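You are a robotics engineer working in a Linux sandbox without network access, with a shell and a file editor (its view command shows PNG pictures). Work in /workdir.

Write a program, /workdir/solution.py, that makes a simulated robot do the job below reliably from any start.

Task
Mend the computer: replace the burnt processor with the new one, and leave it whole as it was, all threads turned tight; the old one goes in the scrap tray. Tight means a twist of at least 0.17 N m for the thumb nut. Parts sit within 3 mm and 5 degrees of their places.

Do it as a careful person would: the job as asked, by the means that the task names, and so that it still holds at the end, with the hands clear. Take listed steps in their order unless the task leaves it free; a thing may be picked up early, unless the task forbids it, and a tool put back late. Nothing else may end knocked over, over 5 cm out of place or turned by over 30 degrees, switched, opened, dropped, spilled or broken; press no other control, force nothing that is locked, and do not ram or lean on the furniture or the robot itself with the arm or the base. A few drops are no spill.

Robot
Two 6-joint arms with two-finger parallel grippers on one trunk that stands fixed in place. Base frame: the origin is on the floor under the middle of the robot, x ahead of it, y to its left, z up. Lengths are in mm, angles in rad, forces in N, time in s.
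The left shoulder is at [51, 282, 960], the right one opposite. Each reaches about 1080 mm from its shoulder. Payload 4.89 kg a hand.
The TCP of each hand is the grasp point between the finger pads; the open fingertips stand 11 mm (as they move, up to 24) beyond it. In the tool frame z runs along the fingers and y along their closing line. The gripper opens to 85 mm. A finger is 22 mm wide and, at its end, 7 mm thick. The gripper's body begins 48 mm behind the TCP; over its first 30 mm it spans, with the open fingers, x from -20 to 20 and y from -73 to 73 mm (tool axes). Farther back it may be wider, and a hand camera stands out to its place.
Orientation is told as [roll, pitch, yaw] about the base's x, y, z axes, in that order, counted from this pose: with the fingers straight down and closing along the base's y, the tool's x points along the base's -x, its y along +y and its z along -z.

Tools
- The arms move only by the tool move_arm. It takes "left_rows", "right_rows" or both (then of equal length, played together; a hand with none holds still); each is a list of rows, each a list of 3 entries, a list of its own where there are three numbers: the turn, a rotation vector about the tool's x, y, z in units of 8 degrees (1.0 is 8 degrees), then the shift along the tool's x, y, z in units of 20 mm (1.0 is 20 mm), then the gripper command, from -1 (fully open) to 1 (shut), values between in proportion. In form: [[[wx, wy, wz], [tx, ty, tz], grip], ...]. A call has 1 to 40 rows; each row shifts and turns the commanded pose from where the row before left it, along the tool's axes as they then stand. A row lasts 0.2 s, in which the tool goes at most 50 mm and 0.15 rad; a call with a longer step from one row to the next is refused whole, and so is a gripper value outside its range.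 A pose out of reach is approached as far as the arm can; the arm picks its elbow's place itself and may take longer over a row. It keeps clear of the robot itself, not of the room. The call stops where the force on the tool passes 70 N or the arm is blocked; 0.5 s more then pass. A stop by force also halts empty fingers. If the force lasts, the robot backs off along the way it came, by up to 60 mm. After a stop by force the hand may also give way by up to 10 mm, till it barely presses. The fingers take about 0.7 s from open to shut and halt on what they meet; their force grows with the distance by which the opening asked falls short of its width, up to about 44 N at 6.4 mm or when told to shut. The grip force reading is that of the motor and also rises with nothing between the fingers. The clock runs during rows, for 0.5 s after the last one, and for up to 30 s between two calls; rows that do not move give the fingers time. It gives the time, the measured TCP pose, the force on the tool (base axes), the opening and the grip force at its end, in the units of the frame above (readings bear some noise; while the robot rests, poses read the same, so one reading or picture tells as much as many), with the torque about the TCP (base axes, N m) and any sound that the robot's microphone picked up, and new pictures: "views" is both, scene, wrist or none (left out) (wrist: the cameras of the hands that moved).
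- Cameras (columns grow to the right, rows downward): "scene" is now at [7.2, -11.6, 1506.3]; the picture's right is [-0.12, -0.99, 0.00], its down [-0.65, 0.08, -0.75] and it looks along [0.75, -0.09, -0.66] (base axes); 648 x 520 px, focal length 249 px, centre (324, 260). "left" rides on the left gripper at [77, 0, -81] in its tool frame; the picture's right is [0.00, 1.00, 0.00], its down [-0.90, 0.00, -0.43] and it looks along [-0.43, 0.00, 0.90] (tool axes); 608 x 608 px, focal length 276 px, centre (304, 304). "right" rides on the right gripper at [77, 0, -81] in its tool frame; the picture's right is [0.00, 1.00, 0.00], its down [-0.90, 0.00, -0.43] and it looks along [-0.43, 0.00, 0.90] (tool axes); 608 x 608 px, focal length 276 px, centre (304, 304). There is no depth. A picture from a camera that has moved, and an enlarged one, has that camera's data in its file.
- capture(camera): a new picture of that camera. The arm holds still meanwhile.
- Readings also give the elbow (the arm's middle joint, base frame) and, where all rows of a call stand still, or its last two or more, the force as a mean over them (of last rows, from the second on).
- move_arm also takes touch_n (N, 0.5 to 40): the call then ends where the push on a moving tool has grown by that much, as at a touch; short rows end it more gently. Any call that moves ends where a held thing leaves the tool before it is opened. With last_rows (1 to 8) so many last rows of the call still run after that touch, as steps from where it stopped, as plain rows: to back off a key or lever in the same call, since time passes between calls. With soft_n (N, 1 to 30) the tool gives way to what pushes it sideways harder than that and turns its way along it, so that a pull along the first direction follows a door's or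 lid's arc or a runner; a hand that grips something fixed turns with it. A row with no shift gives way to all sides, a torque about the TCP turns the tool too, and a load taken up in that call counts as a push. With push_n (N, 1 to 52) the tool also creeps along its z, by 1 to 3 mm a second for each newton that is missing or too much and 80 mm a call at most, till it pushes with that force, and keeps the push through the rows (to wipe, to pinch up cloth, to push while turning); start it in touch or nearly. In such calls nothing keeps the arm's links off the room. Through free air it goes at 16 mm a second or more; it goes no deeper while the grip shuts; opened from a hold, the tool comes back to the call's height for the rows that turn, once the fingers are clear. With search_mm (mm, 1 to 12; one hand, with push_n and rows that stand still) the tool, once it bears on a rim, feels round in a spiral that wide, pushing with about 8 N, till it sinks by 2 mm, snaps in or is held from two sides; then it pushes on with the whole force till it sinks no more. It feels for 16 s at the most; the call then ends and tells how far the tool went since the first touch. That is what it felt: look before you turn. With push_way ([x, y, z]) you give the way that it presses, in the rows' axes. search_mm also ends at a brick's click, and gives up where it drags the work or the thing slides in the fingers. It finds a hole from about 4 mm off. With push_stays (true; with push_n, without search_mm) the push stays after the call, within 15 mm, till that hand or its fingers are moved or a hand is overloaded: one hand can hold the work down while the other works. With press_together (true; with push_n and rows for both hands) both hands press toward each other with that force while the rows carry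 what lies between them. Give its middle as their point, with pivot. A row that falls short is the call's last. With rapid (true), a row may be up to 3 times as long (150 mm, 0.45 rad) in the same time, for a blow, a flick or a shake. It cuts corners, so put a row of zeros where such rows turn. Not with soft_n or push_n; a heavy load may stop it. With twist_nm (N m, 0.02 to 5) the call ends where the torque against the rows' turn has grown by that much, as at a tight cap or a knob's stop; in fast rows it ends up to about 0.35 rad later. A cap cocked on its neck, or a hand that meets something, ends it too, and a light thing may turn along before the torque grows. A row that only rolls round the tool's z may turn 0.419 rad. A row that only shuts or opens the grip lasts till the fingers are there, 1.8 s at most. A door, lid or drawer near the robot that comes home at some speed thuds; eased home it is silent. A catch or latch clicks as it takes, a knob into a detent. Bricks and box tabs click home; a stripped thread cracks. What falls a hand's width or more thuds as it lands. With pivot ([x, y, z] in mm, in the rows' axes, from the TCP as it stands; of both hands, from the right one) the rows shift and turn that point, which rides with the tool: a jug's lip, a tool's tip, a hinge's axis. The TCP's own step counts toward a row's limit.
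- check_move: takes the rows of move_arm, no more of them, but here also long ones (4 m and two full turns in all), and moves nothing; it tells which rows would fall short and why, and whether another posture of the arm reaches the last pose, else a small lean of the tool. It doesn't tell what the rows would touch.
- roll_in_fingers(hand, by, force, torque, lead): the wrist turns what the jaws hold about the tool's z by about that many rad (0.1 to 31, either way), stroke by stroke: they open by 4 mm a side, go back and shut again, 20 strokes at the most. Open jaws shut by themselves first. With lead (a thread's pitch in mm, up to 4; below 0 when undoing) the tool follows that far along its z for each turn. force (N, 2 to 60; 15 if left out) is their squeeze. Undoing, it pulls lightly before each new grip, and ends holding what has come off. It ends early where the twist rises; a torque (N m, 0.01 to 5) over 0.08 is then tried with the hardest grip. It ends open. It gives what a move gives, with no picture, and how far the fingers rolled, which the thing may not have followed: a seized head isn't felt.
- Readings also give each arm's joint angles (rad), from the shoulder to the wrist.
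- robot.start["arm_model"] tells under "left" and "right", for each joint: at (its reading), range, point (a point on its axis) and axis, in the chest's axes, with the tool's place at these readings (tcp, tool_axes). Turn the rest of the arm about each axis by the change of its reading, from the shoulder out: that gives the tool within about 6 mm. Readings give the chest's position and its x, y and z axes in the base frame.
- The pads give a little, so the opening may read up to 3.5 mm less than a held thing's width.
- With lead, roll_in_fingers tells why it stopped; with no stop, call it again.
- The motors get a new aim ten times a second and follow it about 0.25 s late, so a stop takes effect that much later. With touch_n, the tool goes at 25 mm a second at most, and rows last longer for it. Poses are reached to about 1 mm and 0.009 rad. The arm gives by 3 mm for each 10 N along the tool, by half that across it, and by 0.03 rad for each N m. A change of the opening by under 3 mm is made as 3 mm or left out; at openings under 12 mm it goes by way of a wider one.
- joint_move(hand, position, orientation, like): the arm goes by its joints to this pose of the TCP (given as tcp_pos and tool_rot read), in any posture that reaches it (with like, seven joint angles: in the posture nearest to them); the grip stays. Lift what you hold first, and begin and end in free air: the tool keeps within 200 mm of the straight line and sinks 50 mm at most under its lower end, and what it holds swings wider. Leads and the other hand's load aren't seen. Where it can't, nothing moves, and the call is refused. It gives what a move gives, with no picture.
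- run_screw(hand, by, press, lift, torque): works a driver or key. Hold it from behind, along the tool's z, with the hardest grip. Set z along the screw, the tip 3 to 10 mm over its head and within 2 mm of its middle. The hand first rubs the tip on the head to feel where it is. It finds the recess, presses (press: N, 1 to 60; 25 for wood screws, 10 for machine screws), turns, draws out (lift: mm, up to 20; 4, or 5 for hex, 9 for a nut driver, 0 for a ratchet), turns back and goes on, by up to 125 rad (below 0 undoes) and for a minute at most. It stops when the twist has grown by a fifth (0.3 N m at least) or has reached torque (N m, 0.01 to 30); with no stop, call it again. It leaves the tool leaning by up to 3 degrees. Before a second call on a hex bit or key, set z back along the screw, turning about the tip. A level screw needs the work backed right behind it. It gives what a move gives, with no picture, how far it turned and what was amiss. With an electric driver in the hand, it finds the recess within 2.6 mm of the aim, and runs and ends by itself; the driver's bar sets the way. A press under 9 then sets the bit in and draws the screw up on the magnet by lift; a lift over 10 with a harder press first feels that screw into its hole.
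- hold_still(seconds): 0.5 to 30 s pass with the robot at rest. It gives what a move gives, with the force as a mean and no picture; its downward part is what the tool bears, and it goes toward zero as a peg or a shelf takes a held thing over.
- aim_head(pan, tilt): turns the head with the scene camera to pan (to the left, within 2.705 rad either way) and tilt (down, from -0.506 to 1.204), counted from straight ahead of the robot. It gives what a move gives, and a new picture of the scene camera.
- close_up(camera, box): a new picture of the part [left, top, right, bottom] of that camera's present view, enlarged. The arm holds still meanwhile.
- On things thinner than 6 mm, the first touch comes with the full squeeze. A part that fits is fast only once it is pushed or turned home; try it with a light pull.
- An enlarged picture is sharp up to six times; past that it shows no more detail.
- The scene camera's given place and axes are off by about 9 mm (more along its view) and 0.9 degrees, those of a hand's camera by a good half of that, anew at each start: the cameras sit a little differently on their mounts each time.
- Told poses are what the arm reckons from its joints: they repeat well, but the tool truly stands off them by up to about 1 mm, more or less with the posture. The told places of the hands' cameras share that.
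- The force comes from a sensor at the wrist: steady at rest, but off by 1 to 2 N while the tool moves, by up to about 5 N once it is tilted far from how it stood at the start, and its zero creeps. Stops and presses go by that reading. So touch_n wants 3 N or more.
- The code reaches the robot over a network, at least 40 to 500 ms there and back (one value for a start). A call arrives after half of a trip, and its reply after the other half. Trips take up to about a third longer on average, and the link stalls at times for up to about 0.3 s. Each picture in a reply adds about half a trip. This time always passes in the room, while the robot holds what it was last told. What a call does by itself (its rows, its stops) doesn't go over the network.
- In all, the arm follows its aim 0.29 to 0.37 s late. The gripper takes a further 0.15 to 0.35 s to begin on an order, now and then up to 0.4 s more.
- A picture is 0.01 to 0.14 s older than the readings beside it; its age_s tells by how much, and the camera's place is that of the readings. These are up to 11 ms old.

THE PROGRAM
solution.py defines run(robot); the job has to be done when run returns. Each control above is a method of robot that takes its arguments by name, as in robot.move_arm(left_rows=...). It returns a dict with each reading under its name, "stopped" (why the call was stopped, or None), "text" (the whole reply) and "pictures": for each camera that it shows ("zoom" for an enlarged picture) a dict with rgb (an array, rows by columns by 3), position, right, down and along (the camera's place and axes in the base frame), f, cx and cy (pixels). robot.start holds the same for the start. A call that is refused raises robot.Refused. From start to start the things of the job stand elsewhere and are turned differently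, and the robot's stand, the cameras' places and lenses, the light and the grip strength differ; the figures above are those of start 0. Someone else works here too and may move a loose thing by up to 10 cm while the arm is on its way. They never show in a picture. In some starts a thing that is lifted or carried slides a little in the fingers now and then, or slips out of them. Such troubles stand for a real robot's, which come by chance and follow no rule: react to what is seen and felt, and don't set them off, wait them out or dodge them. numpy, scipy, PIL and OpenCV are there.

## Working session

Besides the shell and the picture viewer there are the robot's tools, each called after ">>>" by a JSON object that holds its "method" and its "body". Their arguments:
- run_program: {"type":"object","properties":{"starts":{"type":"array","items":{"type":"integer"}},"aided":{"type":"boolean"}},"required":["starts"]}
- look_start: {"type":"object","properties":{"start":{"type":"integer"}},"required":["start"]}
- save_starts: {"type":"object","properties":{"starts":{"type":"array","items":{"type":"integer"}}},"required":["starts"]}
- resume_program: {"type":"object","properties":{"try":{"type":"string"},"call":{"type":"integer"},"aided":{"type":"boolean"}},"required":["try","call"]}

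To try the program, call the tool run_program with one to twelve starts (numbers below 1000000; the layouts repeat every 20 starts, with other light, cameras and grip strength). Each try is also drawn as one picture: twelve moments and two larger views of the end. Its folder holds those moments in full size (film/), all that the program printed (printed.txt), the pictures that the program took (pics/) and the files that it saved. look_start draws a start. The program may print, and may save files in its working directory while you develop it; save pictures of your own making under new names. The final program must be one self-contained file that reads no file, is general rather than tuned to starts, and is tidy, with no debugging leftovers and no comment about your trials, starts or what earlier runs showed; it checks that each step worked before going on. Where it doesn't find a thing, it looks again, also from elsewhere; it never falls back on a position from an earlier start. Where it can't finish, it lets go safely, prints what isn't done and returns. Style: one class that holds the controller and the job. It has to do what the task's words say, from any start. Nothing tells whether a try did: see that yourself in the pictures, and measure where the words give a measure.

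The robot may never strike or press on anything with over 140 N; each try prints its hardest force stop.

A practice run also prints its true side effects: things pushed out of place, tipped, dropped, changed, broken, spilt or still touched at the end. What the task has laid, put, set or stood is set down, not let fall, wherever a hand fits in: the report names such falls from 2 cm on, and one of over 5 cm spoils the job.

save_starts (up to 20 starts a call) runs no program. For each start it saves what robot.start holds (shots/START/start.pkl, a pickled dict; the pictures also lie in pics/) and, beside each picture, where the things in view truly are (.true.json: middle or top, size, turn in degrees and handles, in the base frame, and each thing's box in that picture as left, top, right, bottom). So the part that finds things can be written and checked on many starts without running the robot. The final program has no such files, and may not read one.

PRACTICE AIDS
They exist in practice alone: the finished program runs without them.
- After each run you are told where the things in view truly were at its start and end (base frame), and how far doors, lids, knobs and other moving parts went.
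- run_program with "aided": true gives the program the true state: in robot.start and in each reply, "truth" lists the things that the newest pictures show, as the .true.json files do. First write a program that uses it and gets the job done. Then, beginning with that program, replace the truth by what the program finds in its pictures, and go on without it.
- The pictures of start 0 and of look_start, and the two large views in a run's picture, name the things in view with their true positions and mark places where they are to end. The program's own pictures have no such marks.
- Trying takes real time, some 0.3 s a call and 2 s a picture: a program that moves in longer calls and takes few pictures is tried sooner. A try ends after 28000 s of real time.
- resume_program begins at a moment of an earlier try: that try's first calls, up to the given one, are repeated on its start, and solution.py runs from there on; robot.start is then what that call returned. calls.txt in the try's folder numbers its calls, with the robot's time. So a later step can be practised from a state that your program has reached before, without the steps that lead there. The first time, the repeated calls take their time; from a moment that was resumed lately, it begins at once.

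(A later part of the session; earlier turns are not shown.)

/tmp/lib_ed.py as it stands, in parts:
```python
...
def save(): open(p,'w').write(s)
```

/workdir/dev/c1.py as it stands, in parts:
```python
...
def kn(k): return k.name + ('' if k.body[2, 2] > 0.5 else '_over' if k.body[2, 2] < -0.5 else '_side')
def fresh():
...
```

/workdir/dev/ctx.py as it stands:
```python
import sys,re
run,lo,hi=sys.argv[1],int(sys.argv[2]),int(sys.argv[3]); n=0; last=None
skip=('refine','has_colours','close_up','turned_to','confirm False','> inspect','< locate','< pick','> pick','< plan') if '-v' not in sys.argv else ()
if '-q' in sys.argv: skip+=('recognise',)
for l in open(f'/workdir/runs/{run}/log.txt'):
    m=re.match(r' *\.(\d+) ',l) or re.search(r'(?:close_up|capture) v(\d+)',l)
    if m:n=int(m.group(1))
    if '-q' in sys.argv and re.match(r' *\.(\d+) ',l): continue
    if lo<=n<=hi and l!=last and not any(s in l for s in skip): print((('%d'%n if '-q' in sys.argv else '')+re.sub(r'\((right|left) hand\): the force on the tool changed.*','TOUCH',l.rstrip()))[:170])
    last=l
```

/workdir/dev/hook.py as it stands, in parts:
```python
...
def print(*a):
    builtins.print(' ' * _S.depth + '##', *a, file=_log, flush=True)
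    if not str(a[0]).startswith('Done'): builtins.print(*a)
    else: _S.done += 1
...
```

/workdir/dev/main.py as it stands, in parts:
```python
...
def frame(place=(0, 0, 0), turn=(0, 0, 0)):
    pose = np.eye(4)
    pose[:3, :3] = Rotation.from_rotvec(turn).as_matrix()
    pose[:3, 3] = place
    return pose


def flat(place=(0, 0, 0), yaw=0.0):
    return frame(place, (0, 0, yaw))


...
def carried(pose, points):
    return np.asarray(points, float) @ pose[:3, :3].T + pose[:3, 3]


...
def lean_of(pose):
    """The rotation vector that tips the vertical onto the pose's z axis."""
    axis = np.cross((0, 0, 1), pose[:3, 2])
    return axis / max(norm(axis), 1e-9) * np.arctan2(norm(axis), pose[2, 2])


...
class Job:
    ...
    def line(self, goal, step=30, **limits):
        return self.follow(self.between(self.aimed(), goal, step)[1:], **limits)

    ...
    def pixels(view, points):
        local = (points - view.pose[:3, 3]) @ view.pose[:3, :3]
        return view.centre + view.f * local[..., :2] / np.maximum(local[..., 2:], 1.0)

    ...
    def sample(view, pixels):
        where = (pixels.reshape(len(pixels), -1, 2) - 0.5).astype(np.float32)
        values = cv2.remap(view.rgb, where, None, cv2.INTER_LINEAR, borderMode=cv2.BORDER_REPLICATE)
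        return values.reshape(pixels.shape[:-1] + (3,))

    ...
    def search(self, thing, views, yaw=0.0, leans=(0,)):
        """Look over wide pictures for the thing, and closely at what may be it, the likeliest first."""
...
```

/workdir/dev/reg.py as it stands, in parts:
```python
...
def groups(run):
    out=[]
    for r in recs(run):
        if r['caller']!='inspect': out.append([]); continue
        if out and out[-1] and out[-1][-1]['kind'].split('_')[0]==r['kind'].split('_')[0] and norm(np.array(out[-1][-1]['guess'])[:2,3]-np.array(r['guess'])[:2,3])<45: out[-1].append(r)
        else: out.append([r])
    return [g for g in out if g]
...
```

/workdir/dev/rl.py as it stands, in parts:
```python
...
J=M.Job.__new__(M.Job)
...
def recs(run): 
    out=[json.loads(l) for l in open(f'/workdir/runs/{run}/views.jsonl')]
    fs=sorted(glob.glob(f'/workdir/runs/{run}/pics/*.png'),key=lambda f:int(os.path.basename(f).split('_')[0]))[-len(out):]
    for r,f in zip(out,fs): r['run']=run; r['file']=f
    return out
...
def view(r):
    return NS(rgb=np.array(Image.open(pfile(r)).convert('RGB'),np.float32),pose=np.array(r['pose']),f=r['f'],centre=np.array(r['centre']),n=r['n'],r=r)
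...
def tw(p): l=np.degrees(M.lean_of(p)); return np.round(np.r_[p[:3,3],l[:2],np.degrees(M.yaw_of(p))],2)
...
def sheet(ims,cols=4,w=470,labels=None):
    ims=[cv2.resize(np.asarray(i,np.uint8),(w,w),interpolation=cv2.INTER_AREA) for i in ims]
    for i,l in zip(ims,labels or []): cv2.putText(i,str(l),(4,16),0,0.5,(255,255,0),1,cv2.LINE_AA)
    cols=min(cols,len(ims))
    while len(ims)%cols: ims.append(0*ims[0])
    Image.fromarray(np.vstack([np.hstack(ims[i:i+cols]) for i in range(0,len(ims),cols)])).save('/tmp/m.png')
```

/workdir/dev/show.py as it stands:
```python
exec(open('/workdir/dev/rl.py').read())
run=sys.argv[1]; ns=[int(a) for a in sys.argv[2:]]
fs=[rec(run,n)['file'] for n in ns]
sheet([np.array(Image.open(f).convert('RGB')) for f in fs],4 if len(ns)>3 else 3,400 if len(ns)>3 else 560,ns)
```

```bash
cd /workdir; cat > dev/ph.py <<'E'
"""collect confirmed sightings (with truth) from logs -> /tmp/ph.pkl"""
exec(open('/workdir/dev/c1.py').read().split("if __name__")[0])
import re
ALL={kn(k):k for k in M.NUTS+M.FANS+M.CHIPS+M.BARS+(M.COOLER,)}
P=r'\[(-?[\d.]+) (-?[\d.]+) (-?[\d.]+) y(-?[\d.]+) l(-?[\d.]+),(-?[\d.]+)\]'
def pose_of(g):
    x,y,z,yaw,lx,ly=map(float,g); return M.frame((x,y,z),np.radians((lx,ly,0)))@M.flat(yaw=np.radians(yaw))
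def collect(run):
    out=[]; pairs=[]; name=None
    for l in open(f'/workdir/runs/{run}/log.txt'):
        m=re.search(r'> inspect (\w+ \w+|\w+) ',l)
        if m: name=m.group(1)
        m=re.search(r'< refine <(\w+) '+P+r' ([\d.]+)> \(v(\d+),v(\d+)\)',l)
        if m: pairs.append(m.groups())
        m=re.search(r'< inspect True (\w+)'+P+r'(TRUE\[(-?[\d.]+) (-?[\d.]+) (-?\d+)\.\.(-?\d+) y(-?\d+) t(\d+)\])?',l)
        if m and m.group(1) in ALL:
            g=m.groups(); pr=[p for p in pairs if p[1:7]==g[1:7]]
            if pr:
                k=ALL[g[0]]; pose=pose_of(g[1:7]); c=M.carried(pose,(0,0,k.size[2]/2))
                ok=g[7] is not None and norm(c-(float(g[8]),float(g[9]),(float(g[10])+float(g[11]))/2))<7
                out.append(dict(run=run,kind=g[0],pose=pose,views=(int(pr[-1][8]),int(pr[-1][9])),support=float(pr[-1][7]),ok=ok,name=name,truth=g[7]))
        if '< inspect' in l: pairs=[]
    return out
def job_at(run,n):
    j=fresh(); sts=[json.loads(l) for l in open(f'/workdir/runs/{run}/states.jsonl')]
    sts=[s for s in sts if s['n']<=n]
    if not sts: return None
    st=sts[-1]; A=lambda a: None if a is None else np.array(a)
    for t,(k,p,h,f) in zip(j.things,st['things']): t.kind,t.pose,t.home,t.fallen=t.kinds[k],A(p),A(h),f
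    j.stands=list(A(st['stands'])); j.seat=A(st['seat'])
    j.base={h:A(v) for h,v in st['base'].items()}; j.aim={h:A(v) for h,v in st['aim'].items()}; j.hand=st['hand']; j.mount={h:A(v) for h,v in st['mount'].items()}
    return j
def thing_of(j,name): return [t for t in j.things if t.name.startswith(name) or name.startswith(t.name)][0]
if __name__=='__main__':
    S=[]
    for run in sorted(os.listdir('/workdir/runs')):
        if run>='019' and os.path.exists(f'/workdir/runs/{run}/states.jsonl'): S+=collect(run)
    pickle.dump(S,open('/tmp/ph.pkl','wb')); print(len(S))
    for s in S:
        if not s['ok'] or '_' in s['kind'] or norm(M.lean_of(s['pose']))>0.01: print(s['run'],s['name'],s['kind'],tw(s['pose']).round(0),s['views'],s['support'],s['ok'],s['truth'])
E
python3 dev/ph.py | cut -c1-190
```

```text
551
025_start20 burnt processor chip_over [-115. -178.   19.    0.    0.    0.] (274, 272) 0.73 False TRUE[-21.4 -64.0 16..55 y90 t64]
025_start20 burnt processor chip_over [-116. -177.   24.    0.    0.    0.] (287, 289) 0.74 False TRUE[-21.4 -64.0 16..55 y90 t64]
025_start20 burnt processor chip_over [-115. -178.   24.    0.    0.    0.] (302, 304) 0.75 False TRUE[-21.4 -64.0 16..55 y90 t64]
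025_start20 burnt processor chip_over [-116. -191.   24.    0.    0.    0.] (316, 318) 0.75 False TRUE[-21.4 -64.0 16..55 y90 t64]
025_start20 burnt processor chip_over [-116. -191.   24.    0.    0.    0.] (331, 333) 0.75 False TRUE[-21.4 -64.0 16..55 y90 t64]
025_start20 burnt processor chip_over [-116. -178.   24.    0.    0.    0.] (347, 345) 0.75 False TRUE[-21.4 -64.0 16..55 y90 t64]
025_start20 burnt processor chip_over [-114. -178.   24.    0.    0.    0.] (360, 362) 0.76 False TRUE[-21.4 -64.0 16..55 y90 t64]
025_start20 burnt processor chip_over [-113. -178.   16.    0.    0.    0.] (376, 374) 0.77 False TRUE[-21.4 -63.0 16..55 y90 t63]
025_start20 burnt processor chip_over [-115. -191.   18.    0.    0.    0.] (388, 390) 0.75 False TRUE[-21.4 -63.0 16..55 y90 t63]
025_start20 burnt processor chip_over [-116. -178.   19.    0.    0.    0.] (405, 403) 0.75 False TRUE[-21.4 -63.0 16..54 y90 t63]
025_start20 burnt processor chip_over [-116. -178.   24.    0.    0.    0.] (419, 417) 0.76 False TRUE[-21.4 -63.0 16..54 y90 t63]
025_start21 burnt processor chip_over [  4. -13.  19.   0.   0. -11.] (262, 260) 1.0 True TRUE[3.6 -14.0 19..25 y169 t180]
025_start21 burnt processor chip_over [ 101. -188.    4.    0.    0.   91.] (286, 284) 1.0 True TRUE[99.6 -189.0 4..10 y-89 t180]
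025_start21 burnt processor chip_over [ 101. -189.    4.    0.    0.   91.] (574, 572) 1.0 True TRUE[100.6 -189.0 4..10 y-89 t180]
025_start22 fan fan fan_side [-86. 109.   0.   0.   0.   1.] (214, 212) 0.93 True TRUE[-86.4 109.0 0..50 y-23 t90]
025_start22 fan fan fan_side [-86. 109.   0.   0.   0.   1.] (321, 319) 0.94 True TRUE[-86.4 109.0 0..50 y-82 t90]
025_start22 fan fan fan_side [-100.  220.    0.    0.    0. -180.] (339, 337) 0.94 True TRUE[-100.4 220.0 0..50 y-82 t90]
025_start22 second nut nut_side [-72.  40.  82. -16.  88. 102.] (480, 478) 0.9 True TRUE[-60.4 42.0 75..90 y37 t0]
025_start23 clamp bar bar [ -87. -107.   28.   33.    2.    1.] (207, 209) 1.0 True TRUE[-87.4 -110.0 0..62 y1 t33]
025_start24 first nut nut_side [-127. -167.    7.  -83.  -22. -168.] (189, 192) 0.81 True TRUE[-130.4 -156.0 0..15 y267 t0]
025_start25 second nut nut_side [-39.  -6.   2.   0.   0.   3.] (462, 466) 0.63 False TRUE[-60.4 43.0 75..90 y92 t0]
025_start25 second nut nut_side [ 43. -42.   2.   1.  -5. -90.] (522, 520) 0.8 False TRUE[-60.4 43.0 75..90 y92 t0]
025_start25 second nut nut_side [ 17. -78.  16.   0.   0.  -6.] (567, 565) 0.61 False TRUE[-60.4 43.0 75..90 y92 t0]
025_start25 second nut nut_side [ 25. -74.   0.   0.   0. -12.] (577, 582) 0.61 False TRUE[-60.4 43.0 75..90 y92 t0]
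025_start25 second nut nut_side [ 40. -49.   4.   0.   0. -90.] (589, 587) 0.71 False TRUE[-60.4 43.0 75..90 y92 t0]
025_start25 second nut nut_side [ 40. -48.   4.   0.   0. -89.] (597, 595) 0.66 False TRUE[-60.4 43.0 75..90 y92 t0]
025_start25 second nut nut_side [  89. -188.   18.    7.   -6.   90.] (636, 640) 0.61 False TRUE[-60.4 43.0 75..90 y92 t0]
025_start25 second nut nut_side [  84. -202.   34.   -1.  -12.    1.] (646, 652) 0.64 False TRUE[-60.4 43.0 75..90 y92 t0]
025_start25 second nut nut [ 101. -188.    0.    0.    0.   92.] (666, 664) 0.64 False TRUE[-60.4 43.0 75..90 y92 t0]
025_start25 second nut nut_side [  98. -203.    1.    0.    0.    1.] (784, 782) 0.61 False TRUE[-60.4 43.0 75..90 y92 t0]
025_start25 second nut nut_side [  87. -187.    9.   -7.   -3.  -90.] (791, 793) 0.65 False TRUE[-60.4 43.0 75..90 y92 t0]
025_start25 second nut nut [ 101. -189.    2.    0.    0.   -0.] (895, 893) 0.64 False TRUE[-60.4 43.0 75..90 y92 t0]
025_start25 second nut nut_side [  96. -206.    0.    0.    0.   -9.] (905, 907) 0.62 False TRUE[-60.4 43.0 75..90 y92 t0]
025_start26 burnt processor chip_over [  28. -150.    0.    0.    0.  -35.] (275, 273) 0.99 True TRUE[27.6 -150.0 0..6 y235 t180]
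025_start26 burnt processor chip_over [  28. -150.    0.    0.    0.  -35.] (286, 284) 0.99 True TRUE[27.6 -150.0 0..6 y235 t180]
025_start26 burnt processor chip_over [  28. -150.    0.    0.    0.  -35.] (297, 295) 0.99 True TRUE[27.6 -150.0 0..6 y235 t180]
025_start26 burnt processor chip_over [  28. -150.    0.    0.    0.  -35.] (308, 306) 1.0 True TRUE[27.6 -150.0 0..6 y235 t180]
025_start26 burnt processor chip_over [  28. -150.    0.    0.    0.  -35.] (319, 317) 0.99 True TRUE[27.6 -150.0 0..6 y235 t180]
025_start26 burnt processor chip_over [  28. -150.    0.    0.    0.  -35.] (330, 328) 1.0 True TRUE[27.6 -150.0 0..6 y235 t180]
025_start26 burnt processor chip_over [  28. -150.    0.    0.    0.  -35.] (341, 339) 0.99 True TRUE[27.6 -150.0 0..6 y235 t180]
025_start26 burnt processor chip_over [  28. -149.    0.    0.    0.  -35.] (352, 350) 0.99 True TRUE[27.6 -150.0 0..6 y235 t180]
025_start26 burnt processor chip_over [  28. -150.    0.    0.    0.  -35.] (363, 361) 0.99 True TRUE[27.6 -150.0 0..6 y235 t180]
025_start26 burnt processor chip_over [  28. -150.    0.    0.    0.  -35.] (374, 372) 0.99 True TRUE[27.6 -150.0 0..6 y235 t180]
025_start26 burnt processor chip_over [  28. -150.    0.    0.    0.  -35.] (385, 383) 0.99 True TRUE[27.6 -150.0 0..6 y235 t180]
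025_start27 burnt processor chip [-25.  -7.  16.   0.   0.   2.] (263, 260) 0.69 False TRUE[-25.4 -8.0 16..37 y5 t22]
025_start27 burnt processor chip_over [-27.  -7.  17.   5.  23.   5.] (274, 277) 0.88 True TRUE[-25.4 -8.0 16..37 y5 t22]
025_start27 burnt processor chip [-25.  -8.  23.  -2.  22.   5.] (290, 293) 0.85 True TRUE[-25.4 -8.0 16..37 y5 t22]
025_start27 burnt processor chip_over [  73. -111.    1.    9.   17.   52.] (313, 315) 0.85 True TRUE[73.6 -112.0 0..15 y-38 t13]
025_start27 first nut nut_side [-91. 106.  -2.   0.   0. 157.] (478, 480) 0.9 True TRUE[-93.4 106.0 -4..27 y65 t90]
025_start27 first nut nut_side [-109. -172.   -0.   -5.  -14.  136.] (496, 499) 0.78 True TRUE[-113.4 -172.0 -4..27 y46 t90]
025_start27 first nut nut_side [-113. -172.    0.    0.    0.  136.] (510, 508) 0.84 True TRUE[-113.4 -172.0 -4..27 y46 t90]
025_start30 fan fan_over [-50. 132.   4.   0.   9.  20.] (372, 374) 0.92 True TRUE[-50.4 131.0 0..21 y200 t172]
025_start30 fan fan fan_over [-50. 132.   4.   0.   8.  20.] (380, 382) 0.9 True TRUE[-50.4 131.0 0..21 y200 t172]
025_start30 fan fan fan_over [ -40. -186.    0.    0.    0.  180.] (402, 400) 0.89 True TRUE[-41.4 -186.0 0..12 y0 t180]
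025_start30 fan fan fan_side [ -40. -185.    0.    0.    0.  -90.] (421, 419) 0.88 True TRUE[-41.4 -185.0 0..50 y-82 t90]
025_start30 fan fan fan_side [ -26. -200.    0.    0.    0.  179.] (435, 437) 0.97 True TRUE[-26.4 -200.0 0..50 y-81 t90]
025_start30 first nut nut_over [-124.   90.    6.  -28.    0.   37.] (534, 536) 0.89 True TRUE[-124.4 93.0 -2..27 y218 t152]
025_start30 first nut nut_over [-124.   90.    6.  -28.   -0.  -88.] (546, 544) 0.89 True TRUE[-124.4 93.0 -2..27 y218 t152]
025_start30 first nut nut_over [-55. 160.   0.   0.   0. 180.] (565, 563) 0.86 True TRUE[-55.4 160.0 0..15 y258 t180]
025_start30 first nut nut_side [-116.  150.    0.    0.    0.  -91.] (584, 582) 0.77 True TRUE[-116.4 150.0 0..24 y179 t90]
025_start30 first nut nut_side [-115.  145.    0.    0.    0.   -1.] (601, 599) 0.81 True TRUE[-115.4 145.0 0..24 y270 t90]
025_start32 fan fan fan [-88. 104.  11.   9.  -0.  -3.] (212, 214) 0.98 True TRUE[-89.4 103.0 8..28 y-3 t9]
025_start32 burnt processor chip_over [ 115. -164.    0.    0.    0.  -90.] (273, 279) 0.7 False TRUE[44.6 -115.0 0..23 y-63 t27]
025_start32 new processor chip [ -6.  58.  23.  -1. -18.  -3.] (328, 325) 0.92 True TRUE[-7.4 57.0 16..35 y-3 t19]
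025_start32 burnt processor chip_over [ 115. -167.    0.    0.    0.  -90.] (638, 636) 0.66 False TRUE[45.6 -116.0 0..23 y-66 t25]
025_start35 clamp bar bar_side [-51.  99.  26.   0.   0.  21.] (198, 196) 0.94 False TRUE[-49.4 101.0 15..32 y21 t90]
025_start35 clamp bar bar_side [-49. 101.  16.   0.   0.  21.] (209, 207) 0.96 True TRUE[-49.4 101.0 15..32 y21 t90]
025_start35 fan fan fan_side [-57.  77.  -4.   0.   0.  -0.] (245, 247) 0.64 False TRUE[-60.4 10.0 56..82 y-6 t13]
025_start35 fan fan fan_side [ -28.   86.   75.    0.    0. -180.] (255, 253) 0.66 False TRUE[-60.4 10.0 56..82 y-6 t13]
025_start35 fan fan fan_side [-6. 81. 27.  0.  0.  0.] (261, 263) 0.67 False TRUE[-60.4 10.0 56..82 y-6 t13]
025_start35 fan fan fan_side [-8. 91. 49.  0.  0.  0.] (267, 271) 0.67 False TRUE[-60.4 10.0 56..82 y-6 t13]
025_start35 fan fan fan_side [-46.  86.  24.   0.   0.   0.] (275, 284) 0.67 False TRUE[-60.4 10.0 56..82 y-6 t13]
025_start35 fan fan fan_side [-84.  86.  16.   0.   0.  -0.] (292, 294) 0.65 False TRUE[-60.4 10.0 56..82 y-6 t13]
025_start35 fan fan fan_side [-72.  78.  -2.   0.   0.   0.] (303, 307) 0.62 False TRUE[-60.4 10.0 56..82 y-6 t13]
025_start35 fan fan_side [  4. -98.  -3. -26.  -0.  -0.] (332, 330) 0.8 False TRUE[-60.4 10.0 56..82 y-6 t13]
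025_start35 fan fan fan_side [  0. -83.  10.   2.   6. 179.] (344, 342) 0.82 False TRUE[-60.4 10.0 56..82 y-6 t13]
025_start35 fan fan fan_side [ 20. -94. -14.   0.   0. 180.] (354, 352) 0.71 False TRUE[-60.4 10.0 56..82 y-6 t13]
025_start35 fan fan fan_side [  1. -98.   5.  -6.   0.   0.] (360, 362) 0.65 False TRUE[-60.4 10.0 56..82 y-6 t13]
```

```bash
cd /workdir; python3 dev/ctx.py 025_start26 273 290 | cut -c1-200 | head -24; python3 dev/show.py 025_start26 273 275 286; python3 - <<'E'
exec(open('/workdir/dev/ph.py').read().split("if __name__=='__main__':\n    S")[0])
j=job_at('025_start26',282)
for t in j.things: print(t.name,tw(t.pose))
E
```

```text
  < recognise (<chip_over [112.2 -161.0 8.0 y-89.8 l0.0,0.0] 0.66>,<chip_over [27.5 -150.1 0.0 y-35.5 l0.0,0.0] 1.00>)
  .274 t508 r n12  p[868.8, -170.8, 854.1] r[-0.004, -0.005, -0.002] F[0.6, -0.5, -0.3] Tz-0.02 o50.8
  < recognise (<chip_over [28.1 -149.7 0.0 y-35.3 l0.0,0.0] 1.00>,<chip [-13.9 -176.1 0.0 y0.5 l0.0,0.0] 0.70>,<chip_over [28.1 -149.7 0.0 y-35.3 l0.0,0.0] 1.00>)
  < confirm True chip_over[27.8 -149.9 0.0 y-35.4 l0.0,0.0]TRUE[27.6 -150.0 0..6 y235 t180]
 < inspect True chip_over[27.8 -149.9 0.0 y-35.4 l0.0,0.0]TRUE[27.6 -150.0 0..6 y235 t180]
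 > grip burnt processor right [0.0 0.0 22.1 y0.0 l0.0,0.0] None
  .276 t512 r n5  p[842.8, -171.0, 819.7] r[-0.004, -0.004, -0.618] F[-0.1, -0.5, -0.4] Tz-0.02 o50.8
  .277 t514 r n6 {'touch_n': 6} p[843.4, -170.8, 799.9] r[-0.007, -0.002, -0.616] F[-0.1, -0.4, 1.0] Tz0.02 o50.8 row 6 TOUCH
 < grip False
> locate scrap tray
  .278 t516 r n2  p[842.5, -171.1, 819.3] r[-0.004, -0.004, -0.616] F[-0.2, -0.9, -0.4] Tz-0.02 o50.8
  .279 t518 r n7  p[913.9, -237.6, 870.2] r[0.005, 0.004, -1.569] F[-0.5, -0.6, -0.7] Tz-0.03 o50.8
  < recognise (<tray [100.5 -189.5 0.0 y0.1 l0.0,0.0] 0.93>)
  .281 t521 r n13  p[922.5, -215.4, 873.2] r[0.054, -0.195, -0.007] F[-0.6, -0.8, -0.8] Tz0.05 o50.8
  < recognise (<tray [100.3 -189.8 0.0 y0.1 l0.0,0.0] 0.78>)
  < confirm True tray[100.5 -189.7 0.0 y-0.0 l0.0,0.0]TRUE[99.6 -190.0 0..22 y0 t0]
 < inspect True tray[100.5 -189.7 0.0 y-0.0 l0.0,0.0]TRUE[99.6 -190.0 0..22 y0 t0]
> locate burnt processor
  .283 t524 r n3  p[868.9, -171.3, 854.3] r[0.002, -0.007, -0.004] F[-0.1, -0.9, 0.1] Tz0.0 o50.8
  < recognise (<chip_over [28.1 -149.7 0.0 y-35.3 l0.0,0.0] 0.99>,<chip [-13.9 -175.9 0.0 y0.1 l0.0,0.0] 0.70>,<chip_over [28.1 -149.7 0.0 y-35.3 l0.0,0.0] 0.99>)
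  .285 t528 r n12  p[842.7, -197.4, 853.5] r[-0.002, 0.002, -1.571] F[0.0, 0.0, -0.3] Tz-0.02 o50.8
  < recognise (<chip_over [27.7 -150.0 0.0 y-35.4 l0.0,0.0] 1.00>,<chip_over [27.7 -150.0 0.0 y-35.4 l0.0,0.0] 1.00>)
  < confirm True chip_over[27.9 -149.9 0.0 y-35.4 l0.0,0.0]TRUE[27.6 -150.0 0..6 y235 t180]
 < inspect True chip_over[27.9 -149.9 0.0 y-35.4 l0.0,0.0]TRUE[27.6 -150.0 0..6 y235 t180]
mainboard [-59.82   0.04   0.     0.     0.     0.02]
scrap tray [ 100.5  -189.66    0.      0.      0.     -0.02]
new processor [ 90.24 170.16   8.     0.     0.    -0.03]
burnt processor [  27.77 -149.94    0.      0.      0.    -35.37]
cooler [ -24.77 -185.76    0.23    0.      0.11   -0.01]
fan [-114.25  189.8    -0.8    -0.24   -0.14   -0.02]
clamp bar [ -99.78 -184.64   -0.05   -0.      0.     -0.04]
first nut [-70.17 129.94  -0.12   0.1    0.16  -0.02]
second nut [-129.39  129.99    0.7     0.31   -0.03    0.34]
```

View /tmp/m.png

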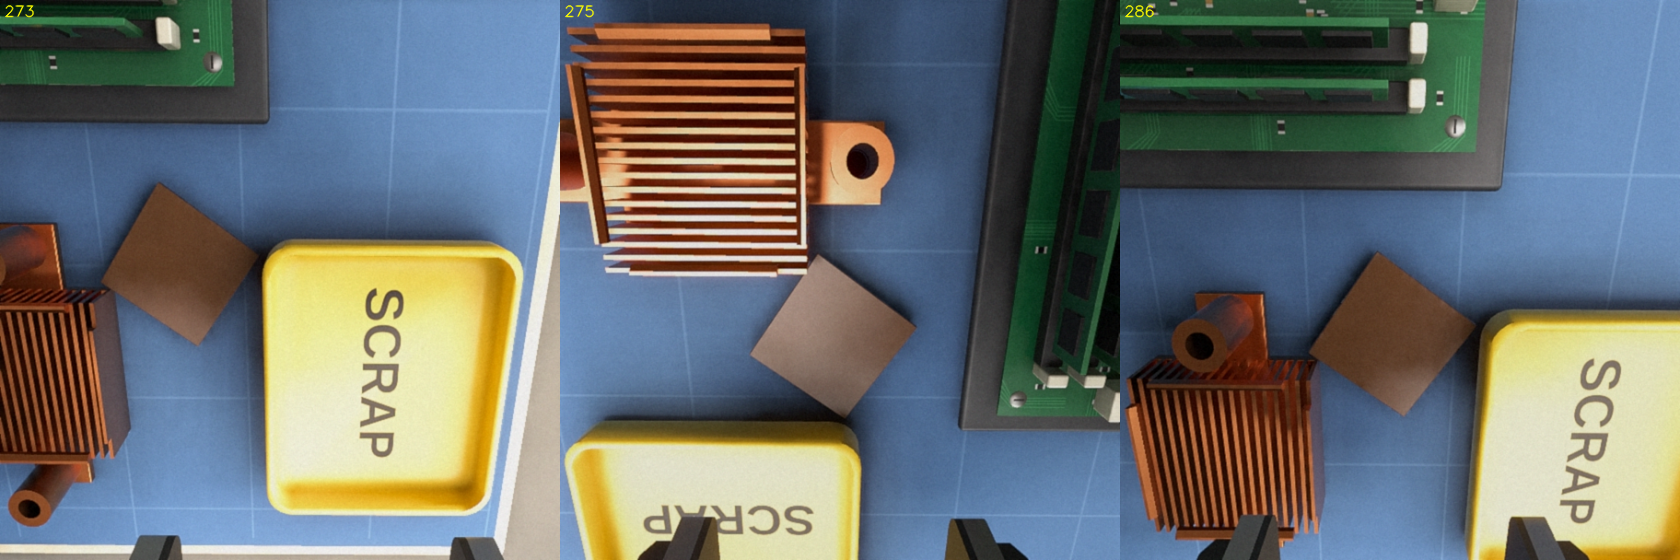

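```bash
cd /workdir; python3 - <<'E'
exec(open('/workdir/dev/rl.py').read())
for run,lo,hi in (('025_start31',226,262),('025_start20',245,262),('025_start32',266,281)):
    print(run,[(r['n'],r['caller'][:4]) for r in recs(run) if lo<r['n']<hi])
a=[r for r in recs('025_start31') if r['n']>226][:6]+[r for r in recs('025_start20') if r['n']>245][:3]+[r for r in recs('025_start32') if r['n']>270][:3]
sheet([np.array(Image.open(r['file']).convert('RGB')) for r in a],4,400,[r['run'][-2:]+' '+str(r['n']) for r in a])
E
tail -30 runs/025_start31/log.txt | cut -c1-160
```

```text
025_start31 [(230, 'insp'), (232, 'insp'), (234, '<gen'), (236, '<gen'), (238, '<gen'), (240, '<gen'), (242, '<gen'), (244, '<gen'), (246, '<gen'), (248, 'insp'), (251, 'insp'), (253, 'insp'), (255, 'insp')]
025_start20 [(248, 'insp'), (250, 'insp'), (252, 'insp'), (254, 'insp'), (256, 'insp'), (258, 'insp'), (261, 'insp')]
025_start32 [(269, 'insp'), (271, 'insp'), (273, 'insp'), (275, 'insp'), (277, 'insp'), (279, 'insp')]
       ~~~~~~~~~~~^^^^^^^^^^^^^^^^^^^^^^^^^^^^^^^^^^^
  File "solution.py", line 1558, in g
    try: r = f(self, *a, **k)
             ~^^^^^^^^^^^^^^^
  File "solution.py", line 831, in search
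    if self.inspect(thing, seen):
       ~~~~~~~~~~~~^^^^^^^^^^^^^
  File "solution.py", line 1558, in g
    try: r = f(self, *a, **k)
             ~^^^^^^^^^^^^^^^
  File "solution.py", line 798, in inspect
    latest = self.recognise(thing, view, guess)
  File "solution.py", line 1558, in g
    try: r = f(self, *a, **k)
             ~^^^^^^^^^^^^^^^
  File "solution.py", line 741, in recognise
    found += self.best_fit(thing, view, kind, self.candidates(thing, view, kind, guess.pose, *search))
             ~~~~~~~~~~~~~^^^^^^^^^^^^^^^^^^^^^^^^^^^^^^^^^^^^^^^^^^^^^^^^^^^^^^^^^^^^^^^^^^^^^^^^^^^^
  File "solution.py", line 719, in best_fit
    pose = self.fit([view], kind, pose, ALL_AXES, (4.0, 2.0))[0]
           ~~~~~~~~^^^^^^^^^^^^^^^^^^^^^^^^^^^^^^^^^^^^^^^^^^
  File "solution.py", line 615, in fit
    traces = [self.trace(view, kind, pose, reach) for view in views]
              ~~~~~~~~~~^^^^^^^^^^^^^^^^^^^^^^^^^
  File "solution.py", line 580, in trace
    steps = np.arange(-1, 1.001, 0.5 / (reach * scale + 3)) * (reach * scale + 3)
            ~~~~~~~~~^^^^^^^^^^^^^^^^^^^^^^^^^^^^^^^^^^^^^^
ValueError: arange: cannot compute length

END t 507.3 wall 878.5157334804535
```

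View /tmp/m.png

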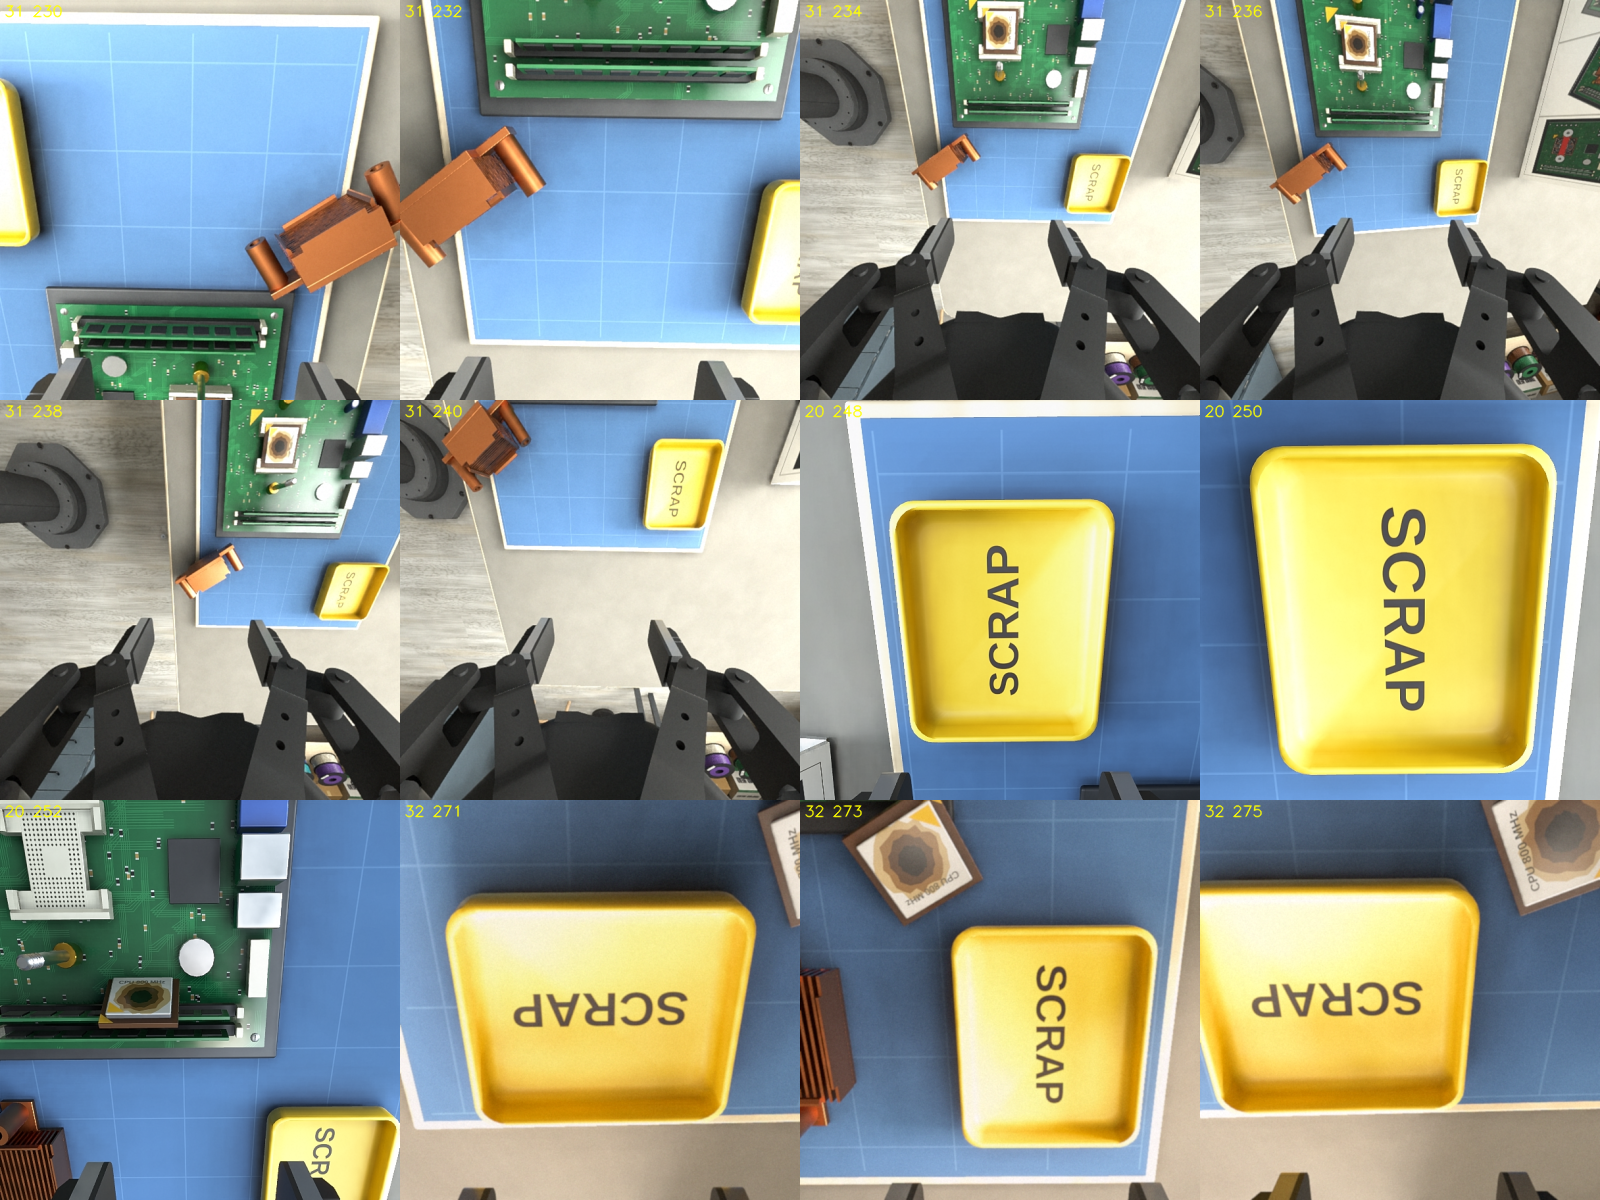

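```bash
cd /workdir; python3 - <<'E'
exec(open('/workdir/dev/rl.py').read())
R=[r for r in recs('025_start31') if r['n'] in(230,232,248,251,253,255)]
print([t for t in R[0]['truth'] if 'cop' in t['name']],R[0]['org'])
ims=[]
for r in R[:2]:
    v=view(r)
    for z in (55.5,28):
        P=M.flat((-138.4,-155,z),np.radians(124-180))
        u,w=np.meshgrid(np.arange(-40,40,0.125)+.0625,np.arange(60,-60,-0.125)-.0625)
        im=J.sample(v,J.pixels(v,M.carried(P,np.dstack([u,w,0*u])))).astype(np.uint8).copy()
        for x in range(-40,41,10): cv2.line(im,(int((x+40)*8),0),(int((x+40)*8),12),(255,255,255)); cv2.putText(im,str(x),(int((x+40)*8),24),0,0.4,(255,255,255))
        for y in range(-60,61,10): cv2.line(im,(0,int((60-y)*8)),(12,int((60-y)*8)),(255,255,255)); cv2.putText(im,str(y),(14,int((60-y)*8)),0,0.4,(255,255,255))
        ims.append(im[:,80:560] if 0 else im)
Image.fromarray(np.hstack([ims[0],ims[2],ims[3]])).save('/tmp/m.png')
E
```

```text
[{'name': 'copper cooler', 'centre': [727.0, -125.0, 777.0], 'size': [100.0, 56.0, 38.0], 'yaw': 34.0, 'tilt': 90, 'foot_top_z': [749.0, 805.0]}] [865.4, 30.0, 749.0]
```

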